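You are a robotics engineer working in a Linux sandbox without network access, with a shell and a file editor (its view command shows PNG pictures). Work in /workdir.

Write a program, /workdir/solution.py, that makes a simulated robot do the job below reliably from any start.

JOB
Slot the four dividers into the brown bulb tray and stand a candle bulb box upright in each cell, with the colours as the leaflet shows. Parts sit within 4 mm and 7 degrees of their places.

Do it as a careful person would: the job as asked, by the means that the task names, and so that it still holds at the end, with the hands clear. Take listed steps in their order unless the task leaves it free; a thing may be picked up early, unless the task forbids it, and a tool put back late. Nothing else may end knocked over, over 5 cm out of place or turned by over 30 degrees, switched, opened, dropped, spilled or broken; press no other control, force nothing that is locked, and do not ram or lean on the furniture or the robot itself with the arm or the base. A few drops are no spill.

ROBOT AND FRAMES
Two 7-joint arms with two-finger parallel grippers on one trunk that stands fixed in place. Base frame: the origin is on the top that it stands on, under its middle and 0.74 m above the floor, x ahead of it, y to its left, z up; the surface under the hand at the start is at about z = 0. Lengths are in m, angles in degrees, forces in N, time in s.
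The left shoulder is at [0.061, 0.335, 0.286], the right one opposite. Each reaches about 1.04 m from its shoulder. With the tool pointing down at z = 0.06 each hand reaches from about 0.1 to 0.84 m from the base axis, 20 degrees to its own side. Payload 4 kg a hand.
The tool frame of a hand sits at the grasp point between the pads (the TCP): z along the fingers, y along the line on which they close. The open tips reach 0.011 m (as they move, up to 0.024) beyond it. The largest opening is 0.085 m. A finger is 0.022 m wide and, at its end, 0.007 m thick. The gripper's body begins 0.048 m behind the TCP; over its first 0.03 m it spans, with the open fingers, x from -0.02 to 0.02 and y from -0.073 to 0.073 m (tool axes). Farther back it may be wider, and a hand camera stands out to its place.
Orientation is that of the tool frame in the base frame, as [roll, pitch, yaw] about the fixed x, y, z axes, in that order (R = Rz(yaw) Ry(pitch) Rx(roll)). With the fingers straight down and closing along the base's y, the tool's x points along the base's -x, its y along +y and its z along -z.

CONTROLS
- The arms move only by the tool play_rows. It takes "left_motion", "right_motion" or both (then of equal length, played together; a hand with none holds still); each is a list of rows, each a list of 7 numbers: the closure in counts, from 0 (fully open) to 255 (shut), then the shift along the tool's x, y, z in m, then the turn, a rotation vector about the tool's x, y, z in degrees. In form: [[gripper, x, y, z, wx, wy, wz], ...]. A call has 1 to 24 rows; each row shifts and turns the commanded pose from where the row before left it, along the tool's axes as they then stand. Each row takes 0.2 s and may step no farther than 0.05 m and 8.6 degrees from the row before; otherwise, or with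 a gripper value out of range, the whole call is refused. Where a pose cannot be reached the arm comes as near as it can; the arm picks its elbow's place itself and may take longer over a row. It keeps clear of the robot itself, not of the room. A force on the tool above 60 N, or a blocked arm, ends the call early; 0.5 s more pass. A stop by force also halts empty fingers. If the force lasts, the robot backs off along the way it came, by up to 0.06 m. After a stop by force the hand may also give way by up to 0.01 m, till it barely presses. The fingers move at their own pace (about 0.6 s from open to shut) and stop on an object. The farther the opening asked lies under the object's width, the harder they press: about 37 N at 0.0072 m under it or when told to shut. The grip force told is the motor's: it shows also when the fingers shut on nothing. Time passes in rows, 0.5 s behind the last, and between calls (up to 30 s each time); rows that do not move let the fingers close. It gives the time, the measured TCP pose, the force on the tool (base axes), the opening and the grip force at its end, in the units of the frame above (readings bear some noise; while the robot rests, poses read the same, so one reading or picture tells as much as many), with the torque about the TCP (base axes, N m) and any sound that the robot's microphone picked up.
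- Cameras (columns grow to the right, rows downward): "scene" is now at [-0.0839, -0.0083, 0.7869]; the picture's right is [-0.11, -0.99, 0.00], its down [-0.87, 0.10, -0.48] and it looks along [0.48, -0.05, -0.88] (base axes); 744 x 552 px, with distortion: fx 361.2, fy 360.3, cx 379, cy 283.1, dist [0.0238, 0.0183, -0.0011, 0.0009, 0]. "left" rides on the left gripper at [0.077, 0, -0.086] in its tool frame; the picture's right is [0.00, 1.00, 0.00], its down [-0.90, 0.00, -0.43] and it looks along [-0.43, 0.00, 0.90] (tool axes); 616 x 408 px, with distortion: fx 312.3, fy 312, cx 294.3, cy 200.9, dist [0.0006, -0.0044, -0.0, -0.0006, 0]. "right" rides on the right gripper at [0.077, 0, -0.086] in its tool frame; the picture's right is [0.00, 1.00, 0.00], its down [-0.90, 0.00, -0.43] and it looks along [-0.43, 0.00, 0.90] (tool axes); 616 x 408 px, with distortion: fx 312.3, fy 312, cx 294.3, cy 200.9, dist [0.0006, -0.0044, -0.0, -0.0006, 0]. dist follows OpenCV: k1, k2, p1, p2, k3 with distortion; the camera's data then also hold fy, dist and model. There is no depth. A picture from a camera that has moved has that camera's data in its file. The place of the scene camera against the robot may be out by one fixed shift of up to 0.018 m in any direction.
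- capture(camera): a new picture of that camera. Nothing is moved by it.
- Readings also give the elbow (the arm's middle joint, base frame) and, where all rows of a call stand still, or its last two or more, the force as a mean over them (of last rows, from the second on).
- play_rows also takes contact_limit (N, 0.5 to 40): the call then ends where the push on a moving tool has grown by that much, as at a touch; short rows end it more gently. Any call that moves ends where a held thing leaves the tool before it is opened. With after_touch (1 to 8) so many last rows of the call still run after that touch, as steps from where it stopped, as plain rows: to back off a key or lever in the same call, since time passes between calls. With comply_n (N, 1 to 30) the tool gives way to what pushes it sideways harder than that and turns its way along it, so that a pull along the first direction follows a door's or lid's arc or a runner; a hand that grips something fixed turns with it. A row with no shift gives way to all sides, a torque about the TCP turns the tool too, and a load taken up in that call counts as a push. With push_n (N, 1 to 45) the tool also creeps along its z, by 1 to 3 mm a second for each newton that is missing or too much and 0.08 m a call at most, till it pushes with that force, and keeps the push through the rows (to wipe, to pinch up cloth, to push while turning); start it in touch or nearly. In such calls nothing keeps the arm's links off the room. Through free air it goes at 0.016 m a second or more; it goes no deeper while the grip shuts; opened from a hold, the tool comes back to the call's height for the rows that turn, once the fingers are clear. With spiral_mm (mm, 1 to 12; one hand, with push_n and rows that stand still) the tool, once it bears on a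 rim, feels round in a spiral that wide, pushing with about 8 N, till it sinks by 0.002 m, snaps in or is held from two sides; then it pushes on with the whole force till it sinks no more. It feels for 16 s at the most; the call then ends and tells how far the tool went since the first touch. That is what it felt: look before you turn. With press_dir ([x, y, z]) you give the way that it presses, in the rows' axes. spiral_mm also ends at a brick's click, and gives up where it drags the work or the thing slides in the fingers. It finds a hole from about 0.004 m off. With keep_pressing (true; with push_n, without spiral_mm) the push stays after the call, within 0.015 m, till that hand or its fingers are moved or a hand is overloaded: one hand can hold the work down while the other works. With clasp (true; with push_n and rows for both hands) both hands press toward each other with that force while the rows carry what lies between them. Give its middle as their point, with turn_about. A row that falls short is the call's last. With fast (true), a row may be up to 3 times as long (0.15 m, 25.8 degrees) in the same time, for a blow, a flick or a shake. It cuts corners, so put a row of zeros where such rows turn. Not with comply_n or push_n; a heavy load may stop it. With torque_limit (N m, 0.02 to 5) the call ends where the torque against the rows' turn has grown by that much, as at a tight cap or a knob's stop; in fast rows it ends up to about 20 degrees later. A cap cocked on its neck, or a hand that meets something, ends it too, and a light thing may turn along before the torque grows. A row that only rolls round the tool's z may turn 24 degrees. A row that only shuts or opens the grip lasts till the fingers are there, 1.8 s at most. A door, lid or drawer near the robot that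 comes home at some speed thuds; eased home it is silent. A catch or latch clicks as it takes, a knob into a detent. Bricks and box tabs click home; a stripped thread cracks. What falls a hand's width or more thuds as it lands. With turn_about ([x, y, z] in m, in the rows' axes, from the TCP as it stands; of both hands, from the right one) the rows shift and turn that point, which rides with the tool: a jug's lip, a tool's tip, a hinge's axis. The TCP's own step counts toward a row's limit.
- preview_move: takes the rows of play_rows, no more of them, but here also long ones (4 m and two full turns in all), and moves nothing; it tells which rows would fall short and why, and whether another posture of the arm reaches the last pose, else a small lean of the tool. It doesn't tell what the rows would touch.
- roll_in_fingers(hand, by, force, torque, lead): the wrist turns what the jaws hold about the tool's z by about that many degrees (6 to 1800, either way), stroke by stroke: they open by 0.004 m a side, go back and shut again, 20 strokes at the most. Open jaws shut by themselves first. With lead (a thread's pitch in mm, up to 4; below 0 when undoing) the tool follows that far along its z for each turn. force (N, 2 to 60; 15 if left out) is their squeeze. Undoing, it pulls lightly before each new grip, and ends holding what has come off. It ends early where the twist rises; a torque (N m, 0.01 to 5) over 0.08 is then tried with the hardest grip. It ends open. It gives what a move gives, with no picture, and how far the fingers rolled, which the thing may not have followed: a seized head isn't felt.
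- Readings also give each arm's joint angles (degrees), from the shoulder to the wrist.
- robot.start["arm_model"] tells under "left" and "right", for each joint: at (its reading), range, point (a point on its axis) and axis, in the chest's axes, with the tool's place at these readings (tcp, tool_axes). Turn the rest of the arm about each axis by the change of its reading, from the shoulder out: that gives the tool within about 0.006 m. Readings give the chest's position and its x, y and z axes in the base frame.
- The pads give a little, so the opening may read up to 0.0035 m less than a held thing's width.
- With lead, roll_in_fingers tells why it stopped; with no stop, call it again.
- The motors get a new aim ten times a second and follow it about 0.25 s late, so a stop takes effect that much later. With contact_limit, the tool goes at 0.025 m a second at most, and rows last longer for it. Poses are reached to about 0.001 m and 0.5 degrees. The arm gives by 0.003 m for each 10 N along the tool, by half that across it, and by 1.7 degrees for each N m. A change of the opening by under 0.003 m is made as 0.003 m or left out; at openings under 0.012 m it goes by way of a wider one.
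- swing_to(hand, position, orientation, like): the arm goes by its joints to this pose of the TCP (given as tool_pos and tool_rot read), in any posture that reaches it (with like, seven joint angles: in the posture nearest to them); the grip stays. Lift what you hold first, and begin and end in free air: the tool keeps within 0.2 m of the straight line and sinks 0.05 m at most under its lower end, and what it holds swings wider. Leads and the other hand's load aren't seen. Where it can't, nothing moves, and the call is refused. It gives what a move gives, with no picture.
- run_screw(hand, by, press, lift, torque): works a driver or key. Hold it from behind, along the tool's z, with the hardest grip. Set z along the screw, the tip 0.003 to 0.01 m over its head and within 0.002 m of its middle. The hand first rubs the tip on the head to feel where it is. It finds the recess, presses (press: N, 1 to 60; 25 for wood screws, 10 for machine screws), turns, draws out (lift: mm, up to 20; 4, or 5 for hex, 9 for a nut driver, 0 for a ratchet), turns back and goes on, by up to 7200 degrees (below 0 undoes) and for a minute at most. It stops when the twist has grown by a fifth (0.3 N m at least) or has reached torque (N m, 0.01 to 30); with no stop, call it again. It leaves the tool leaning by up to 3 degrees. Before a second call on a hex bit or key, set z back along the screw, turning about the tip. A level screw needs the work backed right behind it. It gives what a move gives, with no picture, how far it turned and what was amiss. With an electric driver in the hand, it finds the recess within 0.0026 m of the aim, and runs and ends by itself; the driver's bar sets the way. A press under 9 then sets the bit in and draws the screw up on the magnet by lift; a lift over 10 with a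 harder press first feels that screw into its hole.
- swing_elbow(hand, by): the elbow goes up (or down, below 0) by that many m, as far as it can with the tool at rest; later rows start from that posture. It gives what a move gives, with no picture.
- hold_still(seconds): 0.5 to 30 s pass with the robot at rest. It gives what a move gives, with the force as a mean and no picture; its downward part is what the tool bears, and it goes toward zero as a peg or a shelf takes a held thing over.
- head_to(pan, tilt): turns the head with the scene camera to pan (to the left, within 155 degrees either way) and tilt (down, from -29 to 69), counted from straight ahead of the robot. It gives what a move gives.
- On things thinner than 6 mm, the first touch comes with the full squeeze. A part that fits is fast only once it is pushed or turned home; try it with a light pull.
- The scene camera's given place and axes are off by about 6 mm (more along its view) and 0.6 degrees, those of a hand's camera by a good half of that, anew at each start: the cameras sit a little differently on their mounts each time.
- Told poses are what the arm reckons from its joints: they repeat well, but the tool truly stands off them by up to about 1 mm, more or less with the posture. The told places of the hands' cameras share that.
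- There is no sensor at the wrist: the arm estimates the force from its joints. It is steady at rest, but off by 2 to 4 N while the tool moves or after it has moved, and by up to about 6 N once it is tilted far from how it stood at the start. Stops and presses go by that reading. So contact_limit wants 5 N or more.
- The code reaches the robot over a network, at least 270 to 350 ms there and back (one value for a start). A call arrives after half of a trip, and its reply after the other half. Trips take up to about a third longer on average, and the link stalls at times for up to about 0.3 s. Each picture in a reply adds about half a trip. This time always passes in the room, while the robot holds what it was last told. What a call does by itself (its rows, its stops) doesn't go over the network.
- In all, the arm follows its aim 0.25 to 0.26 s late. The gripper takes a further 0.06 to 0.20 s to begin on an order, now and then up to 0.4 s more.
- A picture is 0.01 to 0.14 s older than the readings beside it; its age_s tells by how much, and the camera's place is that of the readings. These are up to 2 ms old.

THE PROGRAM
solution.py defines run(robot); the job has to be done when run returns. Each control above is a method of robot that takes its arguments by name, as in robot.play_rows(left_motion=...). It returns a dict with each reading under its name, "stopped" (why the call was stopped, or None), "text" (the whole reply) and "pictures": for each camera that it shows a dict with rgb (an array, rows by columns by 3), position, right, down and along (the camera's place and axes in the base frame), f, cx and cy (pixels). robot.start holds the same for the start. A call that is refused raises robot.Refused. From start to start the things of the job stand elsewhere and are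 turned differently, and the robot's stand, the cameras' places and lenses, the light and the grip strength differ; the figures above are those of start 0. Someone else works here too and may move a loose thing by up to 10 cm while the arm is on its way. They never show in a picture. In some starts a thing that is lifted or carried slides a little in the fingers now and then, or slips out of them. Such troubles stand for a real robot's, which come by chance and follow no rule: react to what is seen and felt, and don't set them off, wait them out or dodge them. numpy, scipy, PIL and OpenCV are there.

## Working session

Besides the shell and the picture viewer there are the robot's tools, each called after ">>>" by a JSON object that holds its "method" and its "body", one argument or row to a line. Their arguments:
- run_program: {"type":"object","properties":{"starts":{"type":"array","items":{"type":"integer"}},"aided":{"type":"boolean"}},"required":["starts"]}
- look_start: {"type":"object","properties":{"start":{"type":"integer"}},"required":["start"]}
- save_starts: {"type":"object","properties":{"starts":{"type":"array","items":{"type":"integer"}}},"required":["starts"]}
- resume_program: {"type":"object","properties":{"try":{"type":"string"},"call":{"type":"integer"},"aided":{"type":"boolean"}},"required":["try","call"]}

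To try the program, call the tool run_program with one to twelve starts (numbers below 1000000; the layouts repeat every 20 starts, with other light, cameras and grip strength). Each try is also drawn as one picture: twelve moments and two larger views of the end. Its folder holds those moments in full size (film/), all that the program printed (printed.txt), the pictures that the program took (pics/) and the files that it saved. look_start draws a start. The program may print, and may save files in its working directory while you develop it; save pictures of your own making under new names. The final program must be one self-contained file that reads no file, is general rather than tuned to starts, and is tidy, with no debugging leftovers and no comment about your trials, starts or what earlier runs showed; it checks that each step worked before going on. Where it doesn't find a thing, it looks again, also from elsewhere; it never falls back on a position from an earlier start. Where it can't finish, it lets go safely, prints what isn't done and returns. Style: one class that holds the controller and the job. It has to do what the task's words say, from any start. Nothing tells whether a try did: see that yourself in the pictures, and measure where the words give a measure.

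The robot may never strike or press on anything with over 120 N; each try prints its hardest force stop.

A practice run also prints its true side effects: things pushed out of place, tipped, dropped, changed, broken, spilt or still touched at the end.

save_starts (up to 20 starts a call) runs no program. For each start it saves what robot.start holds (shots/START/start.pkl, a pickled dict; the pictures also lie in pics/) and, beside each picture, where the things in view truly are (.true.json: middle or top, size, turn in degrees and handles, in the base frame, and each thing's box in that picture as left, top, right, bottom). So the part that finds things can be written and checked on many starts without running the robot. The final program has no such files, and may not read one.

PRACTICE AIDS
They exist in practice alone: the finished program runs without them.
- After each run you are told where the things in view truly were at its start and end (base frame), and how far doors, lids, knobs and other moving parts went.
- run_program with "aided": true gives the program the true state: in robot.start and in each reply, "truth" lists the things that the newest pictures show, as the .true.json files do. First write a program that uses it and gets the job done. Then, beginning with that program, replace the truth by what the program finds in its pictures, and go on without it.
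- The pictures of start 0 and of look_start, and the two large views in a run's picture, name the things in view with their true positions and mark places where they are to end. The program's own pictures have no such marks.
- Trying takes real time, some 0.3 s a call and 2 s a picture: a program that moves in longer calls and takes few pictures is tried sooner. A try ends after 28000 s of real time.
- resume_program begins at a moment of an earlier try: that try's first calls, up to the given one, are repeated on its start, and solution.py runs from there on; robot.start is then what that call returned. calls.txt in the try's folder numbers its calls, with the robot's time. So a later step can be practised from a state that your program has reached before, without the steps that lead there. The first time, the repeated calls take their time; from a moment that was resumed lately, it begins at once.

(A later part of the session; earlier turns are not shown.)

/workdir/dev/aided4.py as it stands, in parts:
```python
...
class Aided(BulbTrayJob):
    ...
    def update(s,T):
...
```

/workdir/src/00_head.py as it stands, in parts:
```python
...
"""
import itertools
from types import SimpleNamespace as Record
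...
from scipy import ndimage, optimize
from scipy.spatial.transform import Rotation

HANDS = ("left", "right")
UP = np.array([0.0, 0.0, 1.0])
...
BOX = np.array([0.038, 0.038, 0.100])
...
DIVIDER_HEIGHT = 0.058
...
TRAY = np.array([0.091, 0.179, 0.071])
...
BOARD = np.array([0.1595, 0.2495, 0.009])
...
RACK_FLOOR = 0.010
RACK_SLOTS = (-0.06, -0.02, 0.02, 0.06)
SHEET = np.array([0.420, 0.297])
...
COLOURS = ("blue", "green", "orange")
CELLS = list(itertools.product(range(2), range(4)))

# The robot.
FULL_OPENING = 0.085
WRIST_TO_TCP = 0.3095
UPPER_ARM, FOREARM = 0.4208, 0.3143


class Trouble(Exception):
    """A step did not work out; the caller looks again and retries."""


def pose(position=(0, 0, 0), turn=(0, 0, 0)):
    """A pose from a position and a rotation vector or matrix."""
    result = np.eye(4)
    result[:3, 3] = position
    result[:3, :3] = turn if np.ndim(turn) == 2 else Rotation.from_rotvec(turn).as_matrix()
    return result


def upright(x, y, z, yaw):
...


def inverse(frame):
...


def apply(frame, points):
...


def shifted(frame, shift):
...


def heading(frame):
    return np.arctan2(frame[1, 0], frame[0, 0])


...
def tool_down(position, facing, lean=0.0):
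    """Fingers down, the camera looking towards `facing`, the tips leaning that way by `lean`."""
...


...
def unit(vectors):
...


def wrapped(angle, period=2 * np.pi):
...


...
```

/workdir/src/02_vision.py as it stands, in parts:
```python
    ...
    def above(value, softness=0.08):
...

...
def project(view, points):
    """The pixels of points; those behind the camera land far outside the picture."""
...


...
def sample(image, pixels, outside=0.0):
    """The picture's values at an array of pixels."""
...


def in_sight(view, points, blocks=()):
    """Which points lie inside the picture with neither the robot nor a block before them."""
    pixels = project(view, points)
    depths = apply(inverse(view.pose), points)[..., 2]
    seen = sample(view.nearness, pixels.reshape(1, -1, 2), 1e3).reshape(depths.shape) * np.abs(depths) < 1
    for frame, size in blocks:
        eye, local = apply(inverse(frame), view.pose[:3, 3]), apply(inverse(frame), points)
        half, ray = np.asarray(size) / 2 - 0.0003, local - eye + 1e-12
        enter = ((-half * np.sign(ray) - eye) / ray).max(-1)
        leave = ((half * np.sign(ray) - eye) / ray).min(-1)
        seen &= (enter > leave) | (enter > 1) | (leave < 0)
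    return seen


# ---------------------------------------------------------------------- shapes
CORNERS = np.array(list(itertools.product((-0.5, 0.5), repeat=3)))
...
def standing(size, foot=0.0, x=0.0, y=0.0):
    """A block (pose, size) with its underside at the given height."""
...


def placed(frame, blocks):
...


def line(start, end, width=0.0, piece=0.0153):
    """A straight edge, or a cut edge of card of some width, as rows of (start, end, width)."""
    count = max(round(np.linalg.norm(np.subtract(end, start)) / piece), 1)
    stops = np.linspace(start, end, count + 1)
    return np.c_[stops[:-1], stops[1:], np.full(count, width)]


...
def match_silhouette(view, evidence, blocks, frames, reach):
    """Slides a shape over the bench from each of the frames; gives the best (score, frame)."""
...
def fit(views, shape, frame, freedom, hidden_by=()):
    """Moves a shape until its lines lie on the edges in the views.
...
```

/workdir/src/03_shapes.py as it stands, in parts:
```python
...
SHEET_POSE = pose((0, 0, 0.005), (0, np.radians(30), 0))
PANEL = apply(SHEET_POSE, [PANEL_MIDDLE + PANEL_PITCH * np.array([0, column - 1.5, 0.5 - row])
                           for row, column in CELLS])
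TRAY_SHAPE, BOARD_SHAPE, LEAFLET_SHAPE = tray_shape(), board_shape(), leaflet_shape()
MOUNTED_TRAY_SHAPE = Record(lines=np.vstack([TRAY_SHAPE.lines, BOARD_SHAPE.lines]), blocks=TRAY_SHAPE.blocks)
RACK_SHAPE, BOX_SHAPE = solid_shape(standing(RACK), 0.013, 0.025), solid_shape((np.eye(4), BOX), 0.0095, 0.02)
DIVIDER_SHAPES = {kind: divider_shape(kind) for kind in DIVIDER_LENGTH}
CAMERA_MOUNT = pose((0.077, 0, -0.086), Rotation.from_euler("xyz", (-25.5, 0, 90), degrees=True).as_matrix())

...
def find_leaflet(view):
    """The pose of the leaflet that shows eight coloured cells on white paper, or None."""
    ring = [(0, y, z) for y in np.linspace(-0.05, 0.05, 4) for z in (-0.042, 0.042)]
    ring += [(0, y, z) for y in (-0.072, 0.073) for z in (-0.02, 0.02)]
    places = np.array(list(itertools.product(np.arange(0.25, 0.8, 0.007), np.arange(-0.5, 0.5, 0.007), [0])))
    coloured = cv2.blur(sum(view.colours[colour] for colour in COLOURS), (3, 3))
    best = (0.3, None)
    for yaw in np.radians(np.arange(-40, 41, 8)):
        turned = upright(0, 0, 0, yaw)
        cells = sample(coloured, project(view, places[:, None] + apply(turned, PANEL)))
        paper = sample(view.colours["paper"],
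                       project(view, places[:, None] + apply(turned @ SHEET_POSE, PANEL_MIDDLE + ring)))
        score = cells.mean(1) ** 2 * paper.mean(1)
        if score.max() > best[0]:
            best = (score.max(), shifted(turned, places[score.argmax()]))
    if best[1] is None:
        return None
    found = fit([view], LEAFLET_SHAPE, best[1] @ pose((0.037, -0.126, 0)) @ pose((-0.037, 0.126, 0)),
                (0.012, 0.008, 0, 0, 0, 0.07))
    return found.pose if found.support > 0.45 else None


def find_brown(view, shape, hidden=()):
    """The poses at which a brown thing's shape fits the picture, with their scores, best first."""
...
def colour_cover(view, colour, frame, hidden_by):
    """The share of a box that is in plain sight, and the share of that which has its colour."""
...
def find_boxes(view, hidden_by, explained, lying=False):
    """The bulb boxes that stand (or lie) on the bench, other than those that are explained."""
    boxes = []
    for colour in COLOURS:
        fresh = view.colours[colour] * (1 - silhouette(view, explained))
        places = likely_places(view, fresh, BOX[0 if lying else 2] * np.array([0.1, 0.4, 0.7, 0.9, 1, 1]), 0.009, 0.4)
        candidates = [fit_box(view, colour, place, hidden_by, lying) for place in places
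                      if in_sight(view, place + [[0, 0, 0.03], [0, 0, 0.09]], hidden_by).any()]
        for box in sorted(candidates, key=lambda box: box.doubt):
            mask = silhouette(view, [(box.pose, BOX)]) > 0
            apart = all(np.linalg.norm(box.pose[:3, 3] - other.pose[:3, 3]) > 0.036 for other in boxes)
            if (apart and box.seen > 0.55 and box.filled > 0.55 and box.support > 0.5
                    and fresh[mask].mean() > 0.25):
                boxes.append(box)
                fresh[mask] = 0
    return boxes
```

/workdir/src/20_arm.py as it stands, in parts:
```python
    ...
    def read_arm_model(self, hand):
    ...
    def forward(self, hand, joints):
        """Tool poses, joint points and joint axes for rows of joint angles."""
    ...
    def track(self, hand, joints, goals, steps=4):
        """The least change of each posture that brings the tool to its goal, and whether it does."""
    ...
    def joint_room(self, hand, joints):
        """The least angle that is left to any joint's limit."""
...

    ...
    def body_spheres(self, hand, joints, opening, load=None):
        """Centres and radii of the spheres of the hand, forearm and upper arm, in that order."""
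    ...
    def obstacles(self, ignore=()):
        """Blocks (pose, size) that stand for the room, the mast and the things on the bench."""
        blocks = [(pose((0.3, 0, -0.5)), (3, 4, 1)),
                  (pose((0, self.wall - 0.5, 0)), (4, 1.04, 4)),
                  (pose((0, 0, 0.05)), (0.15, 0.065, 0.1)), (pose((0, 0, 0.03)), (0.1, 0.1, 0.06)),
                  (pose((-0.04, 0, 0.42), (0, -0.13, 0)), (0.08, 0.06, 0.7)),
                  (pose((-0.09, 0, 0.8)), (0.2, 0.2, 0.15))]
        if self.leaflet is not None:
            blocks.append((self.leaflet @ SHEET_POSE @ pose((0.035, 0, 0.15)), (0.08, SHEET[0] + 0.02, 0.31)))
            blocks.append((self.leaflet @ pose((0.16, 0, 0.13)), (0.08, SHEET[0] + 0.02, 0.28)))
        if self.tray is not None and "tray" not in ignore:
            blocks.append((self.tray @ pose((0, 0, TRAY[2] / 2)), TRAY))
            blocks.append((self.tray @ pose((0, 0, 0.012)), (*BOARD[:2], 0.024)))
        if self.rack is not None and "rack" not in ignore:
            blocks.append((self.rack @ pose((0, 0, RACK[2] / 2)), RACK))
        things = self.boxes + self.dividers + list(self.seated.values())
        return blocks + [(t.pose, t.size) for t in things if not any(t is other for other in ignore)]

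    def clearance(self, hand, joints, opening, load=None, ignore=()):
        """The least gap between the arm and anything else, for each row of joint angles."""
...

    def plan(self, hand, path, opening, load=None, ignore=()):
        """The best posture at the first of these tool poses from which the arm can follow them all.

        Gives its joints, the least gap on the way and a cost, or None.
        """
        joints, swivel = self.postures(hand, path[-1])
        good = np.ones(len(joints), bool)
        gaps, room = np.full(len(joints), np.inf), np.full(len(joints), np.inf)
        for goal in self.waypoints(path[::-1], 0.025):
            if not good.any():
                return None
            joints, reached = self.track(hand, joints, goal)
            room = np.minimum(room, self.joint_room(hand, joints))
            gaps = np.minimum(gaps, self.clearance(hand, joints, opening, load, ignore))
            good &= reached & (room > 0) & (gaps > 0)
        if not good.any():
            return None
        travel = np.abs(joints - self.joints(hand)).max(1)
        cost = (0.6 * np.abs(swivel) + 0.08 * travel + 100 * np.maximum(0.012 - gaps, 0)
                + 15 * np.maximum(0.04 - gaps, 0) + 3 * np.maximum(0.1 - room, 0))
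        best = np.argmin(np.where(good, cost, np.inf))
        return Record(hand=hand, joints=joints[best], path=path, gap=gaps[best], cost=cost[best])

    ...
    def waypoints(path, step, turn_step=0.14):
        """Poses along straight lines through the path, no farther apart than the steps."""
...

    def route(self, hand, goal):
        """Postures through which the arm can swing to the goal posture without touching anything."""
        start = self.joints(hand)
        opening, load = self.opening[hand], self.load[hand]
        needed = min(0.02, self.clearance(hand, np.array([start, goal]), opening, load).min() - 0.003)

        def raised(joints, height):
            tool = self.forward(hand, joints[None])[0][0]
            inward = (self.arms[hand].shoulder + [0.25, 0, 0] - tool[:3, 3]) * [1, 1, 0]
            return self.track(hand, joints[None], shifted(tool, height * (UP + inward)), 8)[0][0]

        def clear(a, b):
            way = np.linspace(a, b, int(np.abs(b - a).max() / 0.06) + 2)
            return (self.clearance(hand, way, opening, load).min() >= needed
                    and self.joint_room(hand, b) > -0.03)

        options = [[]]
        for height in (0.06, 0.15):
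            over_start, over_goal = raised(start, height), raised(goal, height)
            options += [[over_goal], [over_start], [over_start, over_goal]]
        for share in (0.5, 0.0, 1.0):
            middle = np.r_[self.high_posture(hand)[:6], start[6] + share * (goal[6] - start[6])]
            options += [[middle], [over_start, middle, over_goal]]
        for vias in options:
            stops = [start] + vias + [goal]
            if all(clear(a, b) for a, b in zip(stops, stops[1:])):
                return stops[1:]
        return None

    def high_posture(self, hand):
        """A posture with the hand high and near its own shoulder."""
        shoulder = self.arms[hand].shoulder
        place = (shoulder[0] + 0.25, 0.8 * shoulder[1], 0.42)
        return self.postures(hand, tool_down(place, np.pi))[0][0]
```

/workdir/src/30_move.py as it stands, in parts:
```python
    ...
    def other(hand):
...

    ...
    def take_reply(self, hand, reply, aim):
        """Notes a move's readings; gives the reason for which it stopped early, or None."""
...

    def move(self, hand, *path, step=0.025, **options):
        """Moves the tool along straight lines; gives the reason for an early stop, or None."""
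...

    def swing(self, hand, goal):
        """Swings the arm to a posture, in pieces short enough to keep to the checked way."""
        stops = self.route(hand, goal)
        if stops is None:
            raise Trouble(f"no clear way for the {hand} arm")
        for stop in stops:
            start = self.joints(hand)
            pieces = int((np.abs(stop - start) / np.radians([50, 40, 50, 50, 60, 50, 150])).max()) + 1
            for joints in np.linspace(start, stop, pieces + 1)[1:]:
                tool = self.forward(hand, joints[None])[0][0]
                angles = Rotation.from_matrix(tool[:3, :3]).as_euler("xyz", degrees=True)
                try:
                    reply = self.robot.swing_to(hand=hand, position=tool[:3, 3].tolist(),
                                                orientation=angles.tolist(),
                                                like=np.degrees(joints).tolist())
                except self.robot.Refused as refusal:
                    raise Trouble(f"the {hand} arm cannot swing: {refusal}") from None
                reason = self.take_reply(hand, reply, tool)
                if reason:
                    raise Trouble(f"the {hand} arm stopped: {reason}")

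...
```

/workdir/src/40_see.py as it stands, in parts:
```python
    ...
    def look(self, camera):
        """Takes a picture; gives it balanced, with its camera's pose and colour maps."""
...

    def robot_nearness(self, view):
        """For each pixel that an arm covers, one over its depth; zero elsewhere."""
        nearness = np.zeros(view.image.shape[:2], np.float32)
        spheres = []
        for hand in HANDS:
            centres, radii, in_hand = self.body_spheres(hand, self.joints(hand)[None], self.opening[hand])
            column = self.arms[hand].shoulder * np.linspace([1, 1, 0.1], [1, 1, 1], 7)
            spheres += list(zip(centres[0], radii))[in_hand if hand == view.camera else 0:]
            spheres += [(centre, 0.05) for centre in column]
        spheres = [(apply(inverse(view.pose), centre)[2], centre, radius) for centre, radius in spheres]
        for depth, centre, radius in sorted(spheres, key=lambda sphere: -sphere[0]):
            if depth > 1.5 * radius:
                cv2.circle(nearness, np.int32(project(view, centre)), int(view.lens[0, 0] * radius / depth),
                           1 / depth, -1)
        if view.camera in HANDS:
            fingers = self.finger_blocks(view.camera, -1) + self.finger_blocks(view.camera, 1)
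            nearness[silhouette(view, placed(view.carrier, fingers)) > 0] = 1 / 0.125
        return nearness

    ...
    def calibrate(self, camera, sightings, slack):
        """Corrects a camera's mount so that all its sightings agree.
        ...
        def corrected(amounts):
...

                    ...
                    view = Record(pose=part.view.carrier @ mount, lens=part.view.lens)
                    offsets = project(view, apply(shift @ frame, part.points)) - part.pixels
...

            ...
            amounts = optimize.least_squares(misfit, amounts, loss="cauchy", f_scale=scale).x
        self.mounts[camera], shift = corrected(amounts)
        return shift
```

```bash
cd /workdir && cp -r src v/src_old && python3 - <<'E'
import re
def sub(f,a,b,n=1):
    s=open(f).read(); assert s.count(a)>=1,(f,a); open(f,'w').write(s.replace(a,b) if n==0 else s.replace(a,b,n))
H='src/00_head.py'
sub(H,'''from scipy.spatial.transform import Rotation
''','''from scipy.sparse import csgraph
from scipy.spatial.transform import Rotation
''')
sub(H,'''class Trouble(Exception):
    """A step did not work out; the caller looks again and retries."""
''','''def pose(position''')
sub(H,'''def pose(position

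def pose(position''','''def pose(position''')
sub(H,'''UPPER_ARM, FOREARM = 0.4208, 0.3143
''','''UPPER_ARM, FOREARM = 0.4208, 0.3143
ALL_ROUND = np.radians(np.arange(0, 360, 45))

# Raised where a step did not work out; the job then looks again and retries.
Trouble = RuntimeError
''')
sub(H,'''CELLS = list(itertools.product(range(2), range(4)))
''','''WALL_BESIDE_TRAY = 0.595

# Cells are (row, column): the back row is 0, and columns count from the right.
CELLS = list(itertools.product(range(2), range(4)))
FILLING_ORDER = [(0, 0), (0, 1), (0, 2), (0, 3), (1, 0), (1, 2), (1, 1), (1, 3)]
SLOTS = {"long divider": ("long", 0), "middle divider": ("short", 0),
         "left divider": ("short", 1), "right divider": ("short", -1)}
''')
sub(H,'''def heading(frame):''','''def apart(a, b):
    """The distance between two poses as seen from above."""
    return np.linalg.norm(a[:2, 3] - b[:2, 3])


def heading(frame):''')
V='src/02_vision.py'
sub(V,'''    seen = sample(view.nearness, pixels.reshape(1, -1, 2), 1e3).reshape(depths.shape) * np.abs(depths) < 1
    for frame, size in blocks:
        eye, local = apply(inverse(frame), view.pose[:3, 3]), apply(inverse(frame), points)
''','''    seen = sample(view.nearness, pixels.reshape(1, -1, 2), 1e3).reshape(depths.shape) * np.abs(depths) < 1
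    return seen & unblocked(view.pose, points, blocks)


def unblocked(camera, points, blocks):
    """Which points have no block between them and a camera."""
    seen = np.ones(np.shape(points)[:-1], bool)
    for frame, size in blocks:
        eye, local = apply(inverse(frame), camera[:3, 3]), apply(inverse(frame), points)
''')
sub(V,'''def line(start''','''def blocks_of(things, but=()):
    return [(thing.pose, thing.size) for thing in things if not any(thing is other for other in but)]


def line(start''')
S='src/03_shapes.py'
sub(S,'''    found = fit([view], LEAFLET_SHAPE, best[1] @ pose((0.037, -0.126, 0)) @ pose((-0.037, 0.126, 0)),
                (0.012, 0.008, 0, 0, 0, 0.07))''','''    found = fit([view], LEAFLET_SHAPE, best[1], (0.012, 0.008, 0, 0, 0, 0.07))''')
sub(S,'''            apart = all(np.linalg.norm(box.pose[:3, 3] - other.pose[:3, 3]) > 0.036 for other in boxes)
            if (apart and box.seen > 0.55 and box.filled > 0.55 and box.support > 0.5
                    and fresh[mask].mean() > 0.25):''','''            if (all(apart(box.pose, other.pose) > 0.036 for other in boxes) and box.seen > 0.55
                    and box.filled > 0.55 and box.support > 0.5 and fresh[mask].mean() > 0.25):''')
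sub(S,'''CAMERA_MOUNT =''','''BENCH = np.stack(np.meshgrid(np.arange(-0.14, 0.62, 0.02), np.arange(-0.8, 0.36, 0.02), [0.0]), -1)[:, :, 0]
CAMERA_MOUNT =''')
A='src/20_arm.py'
s=open(A).read()
i=s.index('    def route(self'); s=s[:i]+'''    def route(self, hand, goal):
        """Postures through which the arm can swing to a goal posture, well above the boxes, or None."""
        ends = np.array([self.joints(hand), goal])
        opening, load = self.opening[hand], self.load[hand]

        def margins(way):
            centres, radii, _ = self.body_spheres(hand, way, opening, load)
            return np.array([self.clearance(hand, way, opening, load).min(), (centres[..., 2] - radii).min()])

        needed = np.minimum((0.02, BOX[2] + 0.015), margins(ends) - 0.003)
        tools = self.forward(hand, ends)[0]
        inward = (self.arms[hand].shoulder + [0.25, 0, 0] - tools[:, :3, 3]) * [1, 1, 0]
        stops = [*ends]
        for rise in (0.06, 0.15):
            raised = [shifted(tool, rise * (UP + way)) for tool, way in zip(tools, inward)]
            stops += list(self.track(hand, ends, raised, 8)[0])
        stops += [np.r_[np.radians([round_base, -20, 0, 105, 0, 90]), roll]
                  for round_base in range(-160, 161, 40) for roll in ends[:, 6]]
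        stops = np.array([stop for i, stop in enumerate(stops) if i < 2 or self.joint_room(hand, stop) > 0])
        travel = np.abs(stops[:, None] - stops).max(2)
        lengths, cleared = travel + 0.3, set()
        while True:
            before, way = csgraph.dijkstra(lengths, indices=0, return_predecessors=True)[1], [1]
            if before[1] < 0:
                return None
            while way[0] != 0:
                way.insert(0, before[way[0]])
            for a, b in set(zip(way, way[1:])) - cleared:
                if (margins(np.linspace(stops[a], stops[b], int(travel[a, b] / 0.06) + 2)) < needed).any():
                    lengths[a, b] = lengths[b, a] = 0
                    break
                cleared.add((a, b))
            else:
                return stops[way[1:]]

    def best_plan(self, plans):
        """The cheapest of the plans to whose start the arm can swing, or None."""
        for plan in sorted(filter(None, plans), key=lambda plan: plan.cost)[:6]:
            plan.route = self.route(plan.hand, plan.joints)
            if plan.route is not None:
                return plan
        return None

    def way_is_clear(self, hand, path, ignore):
        """Whether the arm can follow the tool poses from the posture that it is in."""
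        joints = self.joints(hand)[None]
        for goal in self.waypoints([self.aim[hand], *path], 0.025):
            joints, reached = self.track(hand, joints, goal)
            if not reached[0] or self.clearance(hand, joints, self.opening[hand], None, ignore)[0] < -0.002:
                return False
        return True
'''
s=s.replace('''        things = self.boxes + self.dividers + list(self.seated.values())
        return blocks + [(t.pose, t.size) for t in things if not any(t is other for other in ignore)]''','''        return blocks + blocks_of([*self.boxes, *self.dividers, *self.seated.values()], ignore)''')
s=s.replace('''    def plan(self, hand, path, opening, load=None, ignore=()):''','''    def plan(self, hand, path, opening, load=None, ignore=(), least_gap=0.0):''').replace('(room > 0) & (gaps > 0)','(room > 0) & (gaps > least_gap)')
open(A,'w').write(s)
M='src/30_move.py'
s=open(M).read(); i=s.index('    def swing(self'); s=s[:i]+'''    def move_fully(self, hand, *path, **options):
        stop = self.move(hand, *path, **options)
        if stop:
            raise Trouble(f"the {hand} hand did not get there ({stop})")

    def swing(self, plan):
        """Swings an arm to the start of a plan, in pieces short enough to keep to the checked way."""
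        hand = plan.hand
        for stop in plan.route:
            start = self.joints(hand)
            pieces = int((np.abs(stop - start) / np.radians([50, 40, 50, 50, 60, 50, 150])).max()) + 1
            for joints in np.linspace(start, stop, pieces + 1)[1:]:
                tool = self.forward(hand, joints[None])[0][0]
                angles = Rotation.from_matrix(tool[:3, :3]).as_euler("xyz", degrees=True)
                try:
                    reply = self.robot.swing_to(hand=hand, position=tool[:3, 3].tolist(),
                                                orientation=angles.tolist(),
                                                like=np.degrees(joints).tolist())
                except self.robot.Refused as refusal:
                    raise Trouble(f"the {hand} arm cannot swing: {refusal}") from None
                reason = self.take_reply(hand, reply, tool)
                if reason:
                    raise Trouble(f"the {hand} arm stopped: {reason}")

    def park(self, hand):
        """Takes the hand up and to its own side, out of the other's way."""
        shoulder = self.arms[hand].shoulder
        place = np.array([shoulder[0] + 0.27, shoulder[1] * (1.15 if hand == "left" else 1.0), 0.38])
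        if np.linalg.norm(self.tool(hand)[:3, 3] - place) > 0.02:
            plan = self.best_plan(self.plan(hand, [tool_down(place, facing)], self.opening[hand], self.load[hand])
                                  for facing in np.radians([-90, -40, 40, 90, 180]))
            if plan is None:
                raise Trouble(f"the {hand} arm has no clear way to its waiting place")
            self.swing(plan)
'''
open(M,'w').write(s)
E
cat > src/10_init.py <<'E'


class BulbTrayJob:
    """The controller of both arms and the job that they do."""

    def __init__(self, robot):
        self.robot = robot
        self.readings = robot.start
        self.arms = {hand: self.read_arm_model(hand) for hand in HANDS}
        self.aim = {hand: self.tool(hand) for hand in HANDS}
        self.opening = {hand: FULL_OPENING for hand in HANDS}
        self.closure = {hand: 0 for hand in HANDS}
        self.squeeze = {hand: 0.0035 for hand in HANDS}
        self.load = {hand: None for hand in HANDS}
        self.mounts = {"scene": np.eye(4), "left": CAMERA_MOUNT, "right": CAMERA_MOUNT}
        self.casts = {camera: [] for camera in self.mounts}
        self.wall = self.arms["right"].shoulder[1] - 0.15
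        self.tray = self.rack = self.leaflet = None
        self.pattern = {}
        self.boxes, self.dividers, self.seated = [], [], {}
        self.unseen = np.ones(BENCH.shape[:2])
E
python3 - <<'E'
f='/workdir/src/40_see.py'; s=open(f).read()
s=s.replace('''    def robot_nearness(self''','''    def look_at(self, hand, target, distance, facings=ALL_ROUND, leans=(0, 20, 35)):
        """Swings the hand to where its camera has a free view of a point, and looks.

        The leans, in degrees, are tried in their order.
        """
        self.park(self.other(hand))
        gaze = CAMERA_MOUNT[:3, 3] + distance * unit(np.array([-0.23, 0, 1]))
        columns = [standing((0.1, 0.1, 0.35), 0, *arm.shoulder[:2]) for arm in self.arms.values()]
        screens = columns + [block for block in self.obstacles() if block[0][2, 3] > BOX[2]]
        for lean in np.radians(leans):
            goals = [tool_down(target, facing, lean) @ pose(-gaze) for facing in facings]
            plan = self.best_plan(self.plan(hand, [goal], self.opening[hand], least_gap=0.02) for goal in goals
                                  if goal[2, 3] > BOX[2] + 0.04 and unblocked(goal @ CAMERA_MOUNT, target, screens))
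            if plan:
                self.swing(plan)
                return self.look(hand)
        raise Trouble(f"the {hand} hand gets no view of {np.round(target, 2)}")

    def overview(self, pan=-10, tilt=66):
        """A picture from the head with both arms out of the way."""
        for hand in HANDS:
            self.park(hand)
        self.readings = self.robot.head_to(pan=pan, tilt=tilt)
        return self.look("scene")

    def robot_nearness(self''')
s=s.replace('''        self.mounts[camera], shift = corrected(amounts)
''','''        self.mounts[camera], shift = corrected(amounts)
        for part in (part for _, found in sightings for part in found.parts):
            part.view.pose = part.view.carrier @ self.mounts[camera]
''')
open(f,'w').write(s)
E
cat > src/45_find.py <<'E'

    # ------------------------------------------------------------------ finding the things

    def screens(self, *but):
        """Blocks for the known things that can hide something from a camera."""
        return ([*placed(self.leaflet, LEAFLET_SHAPE.blocks), *placed(self.tray, [standing(TRAY)] * ("tray" not in but))]
                + blocks_of([*self.boxes, *self.dividers, *self.seated.values()], but))

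    def find_fixtures(self):
        """Finds the leaflet and the tray from the head; gives the view and their fits in it."""
        for pan, tilt in ((-10, 66), (10, 58), (-25, 58), (0, 69)):
            view = self.overview(pan, tilt)
            leaflet = find_leaflet(view)
            if leaflet is None:
                continue
            for score, frame in find_brown(view, TRAY_SHAPE, placed(leaflet, LEAFLET_SHAPE.blocks))[:1]:
                board = fit([view], BOARD_SHAPE, upright(*frame[:3, 3], wrapped(heading(frame), np.pi)),
                            (0.005, 0.005, 0, 0, 0, 0.06))
                if score > 0.6 and board.support > 0.3:
                    self.leaflet, self.tray = leaflet, board.pose
                    self.wall = self.tray[1, 3] - WALL_BESIDE_TRAY
                    return view, board, fit([view], LEAFLET_SHAPE, leaflet, (0.003, 0.003, 0.003, 0, 0, 0.02))
        raise Trouble("the tray and its leaflet are not in sight")

    def calibrate_hand(self, hand):
        """Looks at the tray from all sides to learn where it and the hand's camera really are."""
        views = []
        for distance, facing, leans in ((0.32, 0, (0, 15)), (0.21, 0, (0, 15)), (0.21, -90, (0, 15, -10)),
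                                        (0.21, 180, (0, -12)), (0.21, 90, (0, 15, -10)), (0.26, 90, (20, -15))):
            with contextlib.suppress(Trouble):
                views.append(self.look_at(hand, apply(self.tray, 0.04 * UP), distance,
                                          np.radians([facing - 15, facing, facing + 15]), leans))
        for scale in (1.0, 0.25):
            freedom, fits = scale * np.array([0.004, 0.004, 0.005, 0.01, 0.01, 0.012]), []
            for view in views:
                matched = match_silhouette(view, view.colours["brown"], TRAY_SHAPE.blocks, [self.tray], 0.04)[1]
                fits.append(max((fit([view], MOUNTED_TRAY_SHAPE, start, freedom, self.screens("tray"))
                                 for start in (self.tray, matched)), key=lambda found: found.support))
            sightings = [(self.tray, found) for found in fits if found.support > 0.5]
            if len(sightings) < 3:
                raise Trouble(f"the {hand} camera does not see the tray well enough")
            shift = self.calibrate(hand, sightings, 0.02)
            self.tray, self.leaflet = shift @ self.tray, shift @ self.leaflet
        return views

    def read_leaflet(self, overview):
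        """Reads the colour of each cell from the leaflet's picture of the tray from above."""
        spots = PANEL[:, None] + apply(SHEET_POSE, CORNERS[:4] * 0.014) - SHEET_POSE[:3, 3]

        def votes(view):
            sheet = fit([view], LEAFLET_SHAPE, self.leaflet, (0.005, 0.005, 0, 0, 0, 0.02))
            points = apply(sheet.pose, spots)
            seen = in_sight(view, points, blocks_of(self.boxes)) & (sheet.support > 0.4)
            shares = [sample(view.colours[colour], project(view, points)) * seen for colour in COLOURS]
            return np.mean(shares, 2).T

        tally = votes(overview)
        for side in (0, 0.5, -0.5):
            with contextlib.suppress(Trouble):
                facings = heading(self.leaflet) + side + np.array([-0.15, 0, 0.15])
                tally += votes(self.look_at("right", apply(self.leaflet, PANEL.mean(0)), 0.27, facings, (20, 8)))
            second, first = np.sort(tally, 1)[:, -2:].T
            if (first - second > 0.8).all():
                break
        if (first - second < 0.4).any():
            raise Trouble("the colours on the leaflet cannot be made out")
        self.pattern = {cell: COLOURS[best] for cell, best in zip(CELLS, tally.argmax(1))}

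    def open_bench(self, points, margin=0.0):
        """Which points are where a loose thing can stand, at least the margin away from the fixtures."""
        free = points[..., 1] > self.wall + BOX[0] / 2 + margin
        for frame, size in ((self.tray, BOARD), (self.leaflet @ pose((0.2, 0, 0)), (0.4, SHEET[0]))):
            free &= (np.abs(apply(inverse(frame), points)[..., :2]) - np.divide(size[:2], 2)).max(-1) > margin
        for foot in (np.zeros(3), *(arm.shoulder for arm in self.arms.values())):
            free &= np.linalg.norm((points - foot)[..., :2], axis=-1) > 0.055 + margin
        return free & (points[..., 1] < BENCH[..., 1].max())

    def note_boxes(self, view):
        """Brings the list of loose boxes, and the map of what no picture has shown, up to date."""
        for box in list(self.boxes):
            seen, filled = colour_cover(view, box.kind, box.pose, self.screens(box))
            box.doubt *= 1.1
            if seen > 0.6 and filled < 0.25:
                self.forget(box)
        fixed = self.screens(*self.boxes)
        for found in find_boxes(view, fixed, blocks_of(self.seated.values())):
            same = [box for box in self.boxes if apart(box.pose, found.pose) < 0.036]
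            if not same and self.open_bench(found.pose[:3, 3]):
                self.boxes.append(found)
            elif same and found.doubt < max(same[0].doubt, 1.5 * (apart(same[0].pose, found.pose) > 0.008)):
                vars(same[0]).update(vars(found))
        shown = in_sight(view, BENCH[:, :, None] + CORNERS * BOX + [0, 0, 0.06], self.screens()).all(2)
        near = np.linalg.norm(BENCH - view.pose[:3, 3], axis=2) < 0.55
        self.unseen[shown] *= np.where(near, 0.1, 0.3)[shown]

    def forget(self, thing):
        self.boxes = [box for box in self.boxes if box is not thing]
        self.dividers = [divider for divider in self.dividers if divider is not thing]

    def missing_boxes(self):
        """The colours of the boxes that the empty cells need and that no picture has shown clearly."""
        wanted = Counter(colour for cell, colour in self.pattern.items() if cell not in self.seated)
        return wanted - Counter(box.kind for box in self.boxes if box.doubt < 6)

    def search_bench(self):
        """Looks at the least known parts of the bench, one after another, until no box is missing."""
        for _ in range(14):
            if not self.missing_boxes():
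                return
            from_tray = np.linalg.norm(BENCH - apply(self.tray, (-0.05, -0.15, 0)), axis=2)
            interest = self.unseen * self.open_bench(BENCH) * np.exp(-(from_tray / 0.4) ** 2)
            best = np.unravel_index(np.argmax(interest * ndimage.gaussian_filter(interest, 2.5)), interest.shape)
            self.unseen[np.linalg.norm(BENCH - BENCH[best], axis=2) < 0.035] *= 0.5
            with contextlib.suppress(Trouble):
                self.note_boxes(self.look_at("right", BENCH[best] + 0.05 * UP, 0.33))

    def find_rack(self, hand):
        """Finds the rack from the head, checks it from close by, and finds the dividers in it."""
        self.rack, self.dividers = None, []
        for pan in (-10, 15):
            view = self.overview(pan)
            hidden = self.screens() + placed(self.tray, [standing(BOARD + 0.02)])
            candidates = [(score - 0.7 * apart(frame, self.tray), frame)
                          for score, frame in find_brown(view, RACK_SHAPE, hidden) if score > 0.35]
            for _, frame in sorted(candidates, key=lambda candidate: -candidate[0])[:3]:
                facings = heading(frame) + np.array([0, np.pi])
                view = self.look_at(hand, apply(frame, 0.03 * UP), 0.27, facings, (0, 15, -12))
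                turned = [frame @ upright(0, 0, 0, yaw) for yaw in np.linspace(-0.2, 0.2, 7)]
                start = match_silhouette(view, view.colours["brown"], RACK_SHAPE.blocks, turned, 0.04)[1]
                found = fit([view], RACK_SHAPE, start, (0.004, 0.004, 0, 0, 0, 0.05), self.screens())
                if found.support > 0.45:
                    self.rack = found.pose
                    return self.find_dividers(hand, view)
        raise Trouble("the divider rack is not in sight")

    def find_dividers(self, hand, from_above):
        """Finds what stands in each slot of the rack, from above and from the side."""
        facings = heading(self.rack) + np.radians([90, -90, 65, -65, 115, -115])
        views = [from_above, self.look_at(hand, apply(self.rack, 0.04 * UP), 0.25, facings, (20, 10, 0))]
        self.rack = fit(views, RACK_SHAPE, self.rack, (0.002, 0.002, 0, 0, 0, 0.02), self.screens()).pose
        hidden = self.screens() + placed(self.rack, RACK_SHAPE.blocks)
        for slot in RACK_SLOTS:
            middle = self.rack @ pose((0, slot, RACK_FLOOR + DIVIDER_HEIGHT / 2))
            for kind, shape in DIVIDER_SHAPES.items():
                found = fit(views, shape, middle, (0.004, 0.0012, 0, 0.015, 0, 0.012), hidden)
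                if fit(views, shape.top, found.pose, (0, 0.0005, 0, 0, 0, 0.005), hidden).support > 0.5:
                    self.dividers.append(Record(kind=kind, pose=found.pose, size=shape.size))
                    break
E
sed -i 's/^import itertools$/import contextlib\nimport itertools\nfrom collections import Counter/' src/00_head.py; sed -n 1,60p src/00_head.py
```

```text
"""Slot four dividers into the bulb tray and stand a candle bulb box in each cell.

Lengths are in metres and angles in radians unless a name or a call says degrees.
A pose is a 4 x 4 matrix in the base frame.
"""
import contextlib
import itertools
from collections import Counter
from types import SimpleNamespace as Record

import cv2
import numpy as np
from scipy import ndimage, optimize
from scipy.sparse import csgraph
from scipy.spatial.transform import Rotation

HANDS = ("left", "right")
UP = np.array([0.0, 0.0, 1.0])

# The parts. The tray's frame lies on the bench under its middle, y along its length.
BOX = np.array([0.038, 0.038, 0.100])
CARD = 0.003
DIVIDER_HEIGHT = 0.058
DIVIDER_LENGTH = {"long": 0.191, "short": 0.082}
TRAY = np.array([0.091, 0.179, 0.071])
TRAY_FLOOR = 0.013
BOARD = np.array([0.1595, 0.2495, 0.009])
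PITCH = np.array([0.044, 0.044])
RACK = np.array([0.100, 0.160, 0.026])
RACK_FLOOR = 0.010
RACK_SLOTS = (-0.06, -0.02, 0.02, 0.06)
SHEET = np.array([0.420, 0.297])
PANEL_MIDDLE = np.array([0.0, -0.126, 0.064])
PANEL_PITCH = 0.031
COLOURS = ("blue", "green", "orange")
WALL_BESIDE_TRAY = 0.595

# Cells are (row, column): the back row is 0, and columns count from the right.
CELLS = list(itertools.product(range(2), range(4)))
FILLING_ORDER = [(0, 0), (0, 1), (0, 2), (0, 3), (1, 0), (1, 2), (1, 1), (1, 3)]
SLOTS = {"long divider": ("long", 0), "middle divider": ("short", 0),
         "left divider": ("short", 1), "right divider": ("short", -1)}

# The robot.
FULL_OPENING = 0.085
WRIST_TO_TCP = 0.3095
UPPER_ARM, FOREARM = 0.4208, 0.3143
ALL_ROUND = np.radians(np.arange(0, 360, 45))

# Raised where a step did not work out; the job then looks again and retries.
Trouble = RuntimeError


def pose(position=(0, 0, 0), turn=(0, 0, 0)):
    """A pose from a position and a rotation vector or matrix."""
    result = np.eye(4)
    result[:3, 3] = position
    result[:3, :3] = turn if np.ndim(turn) == 2 else Rotation.from_rotvec(turn).as_matrix()
    return result
```

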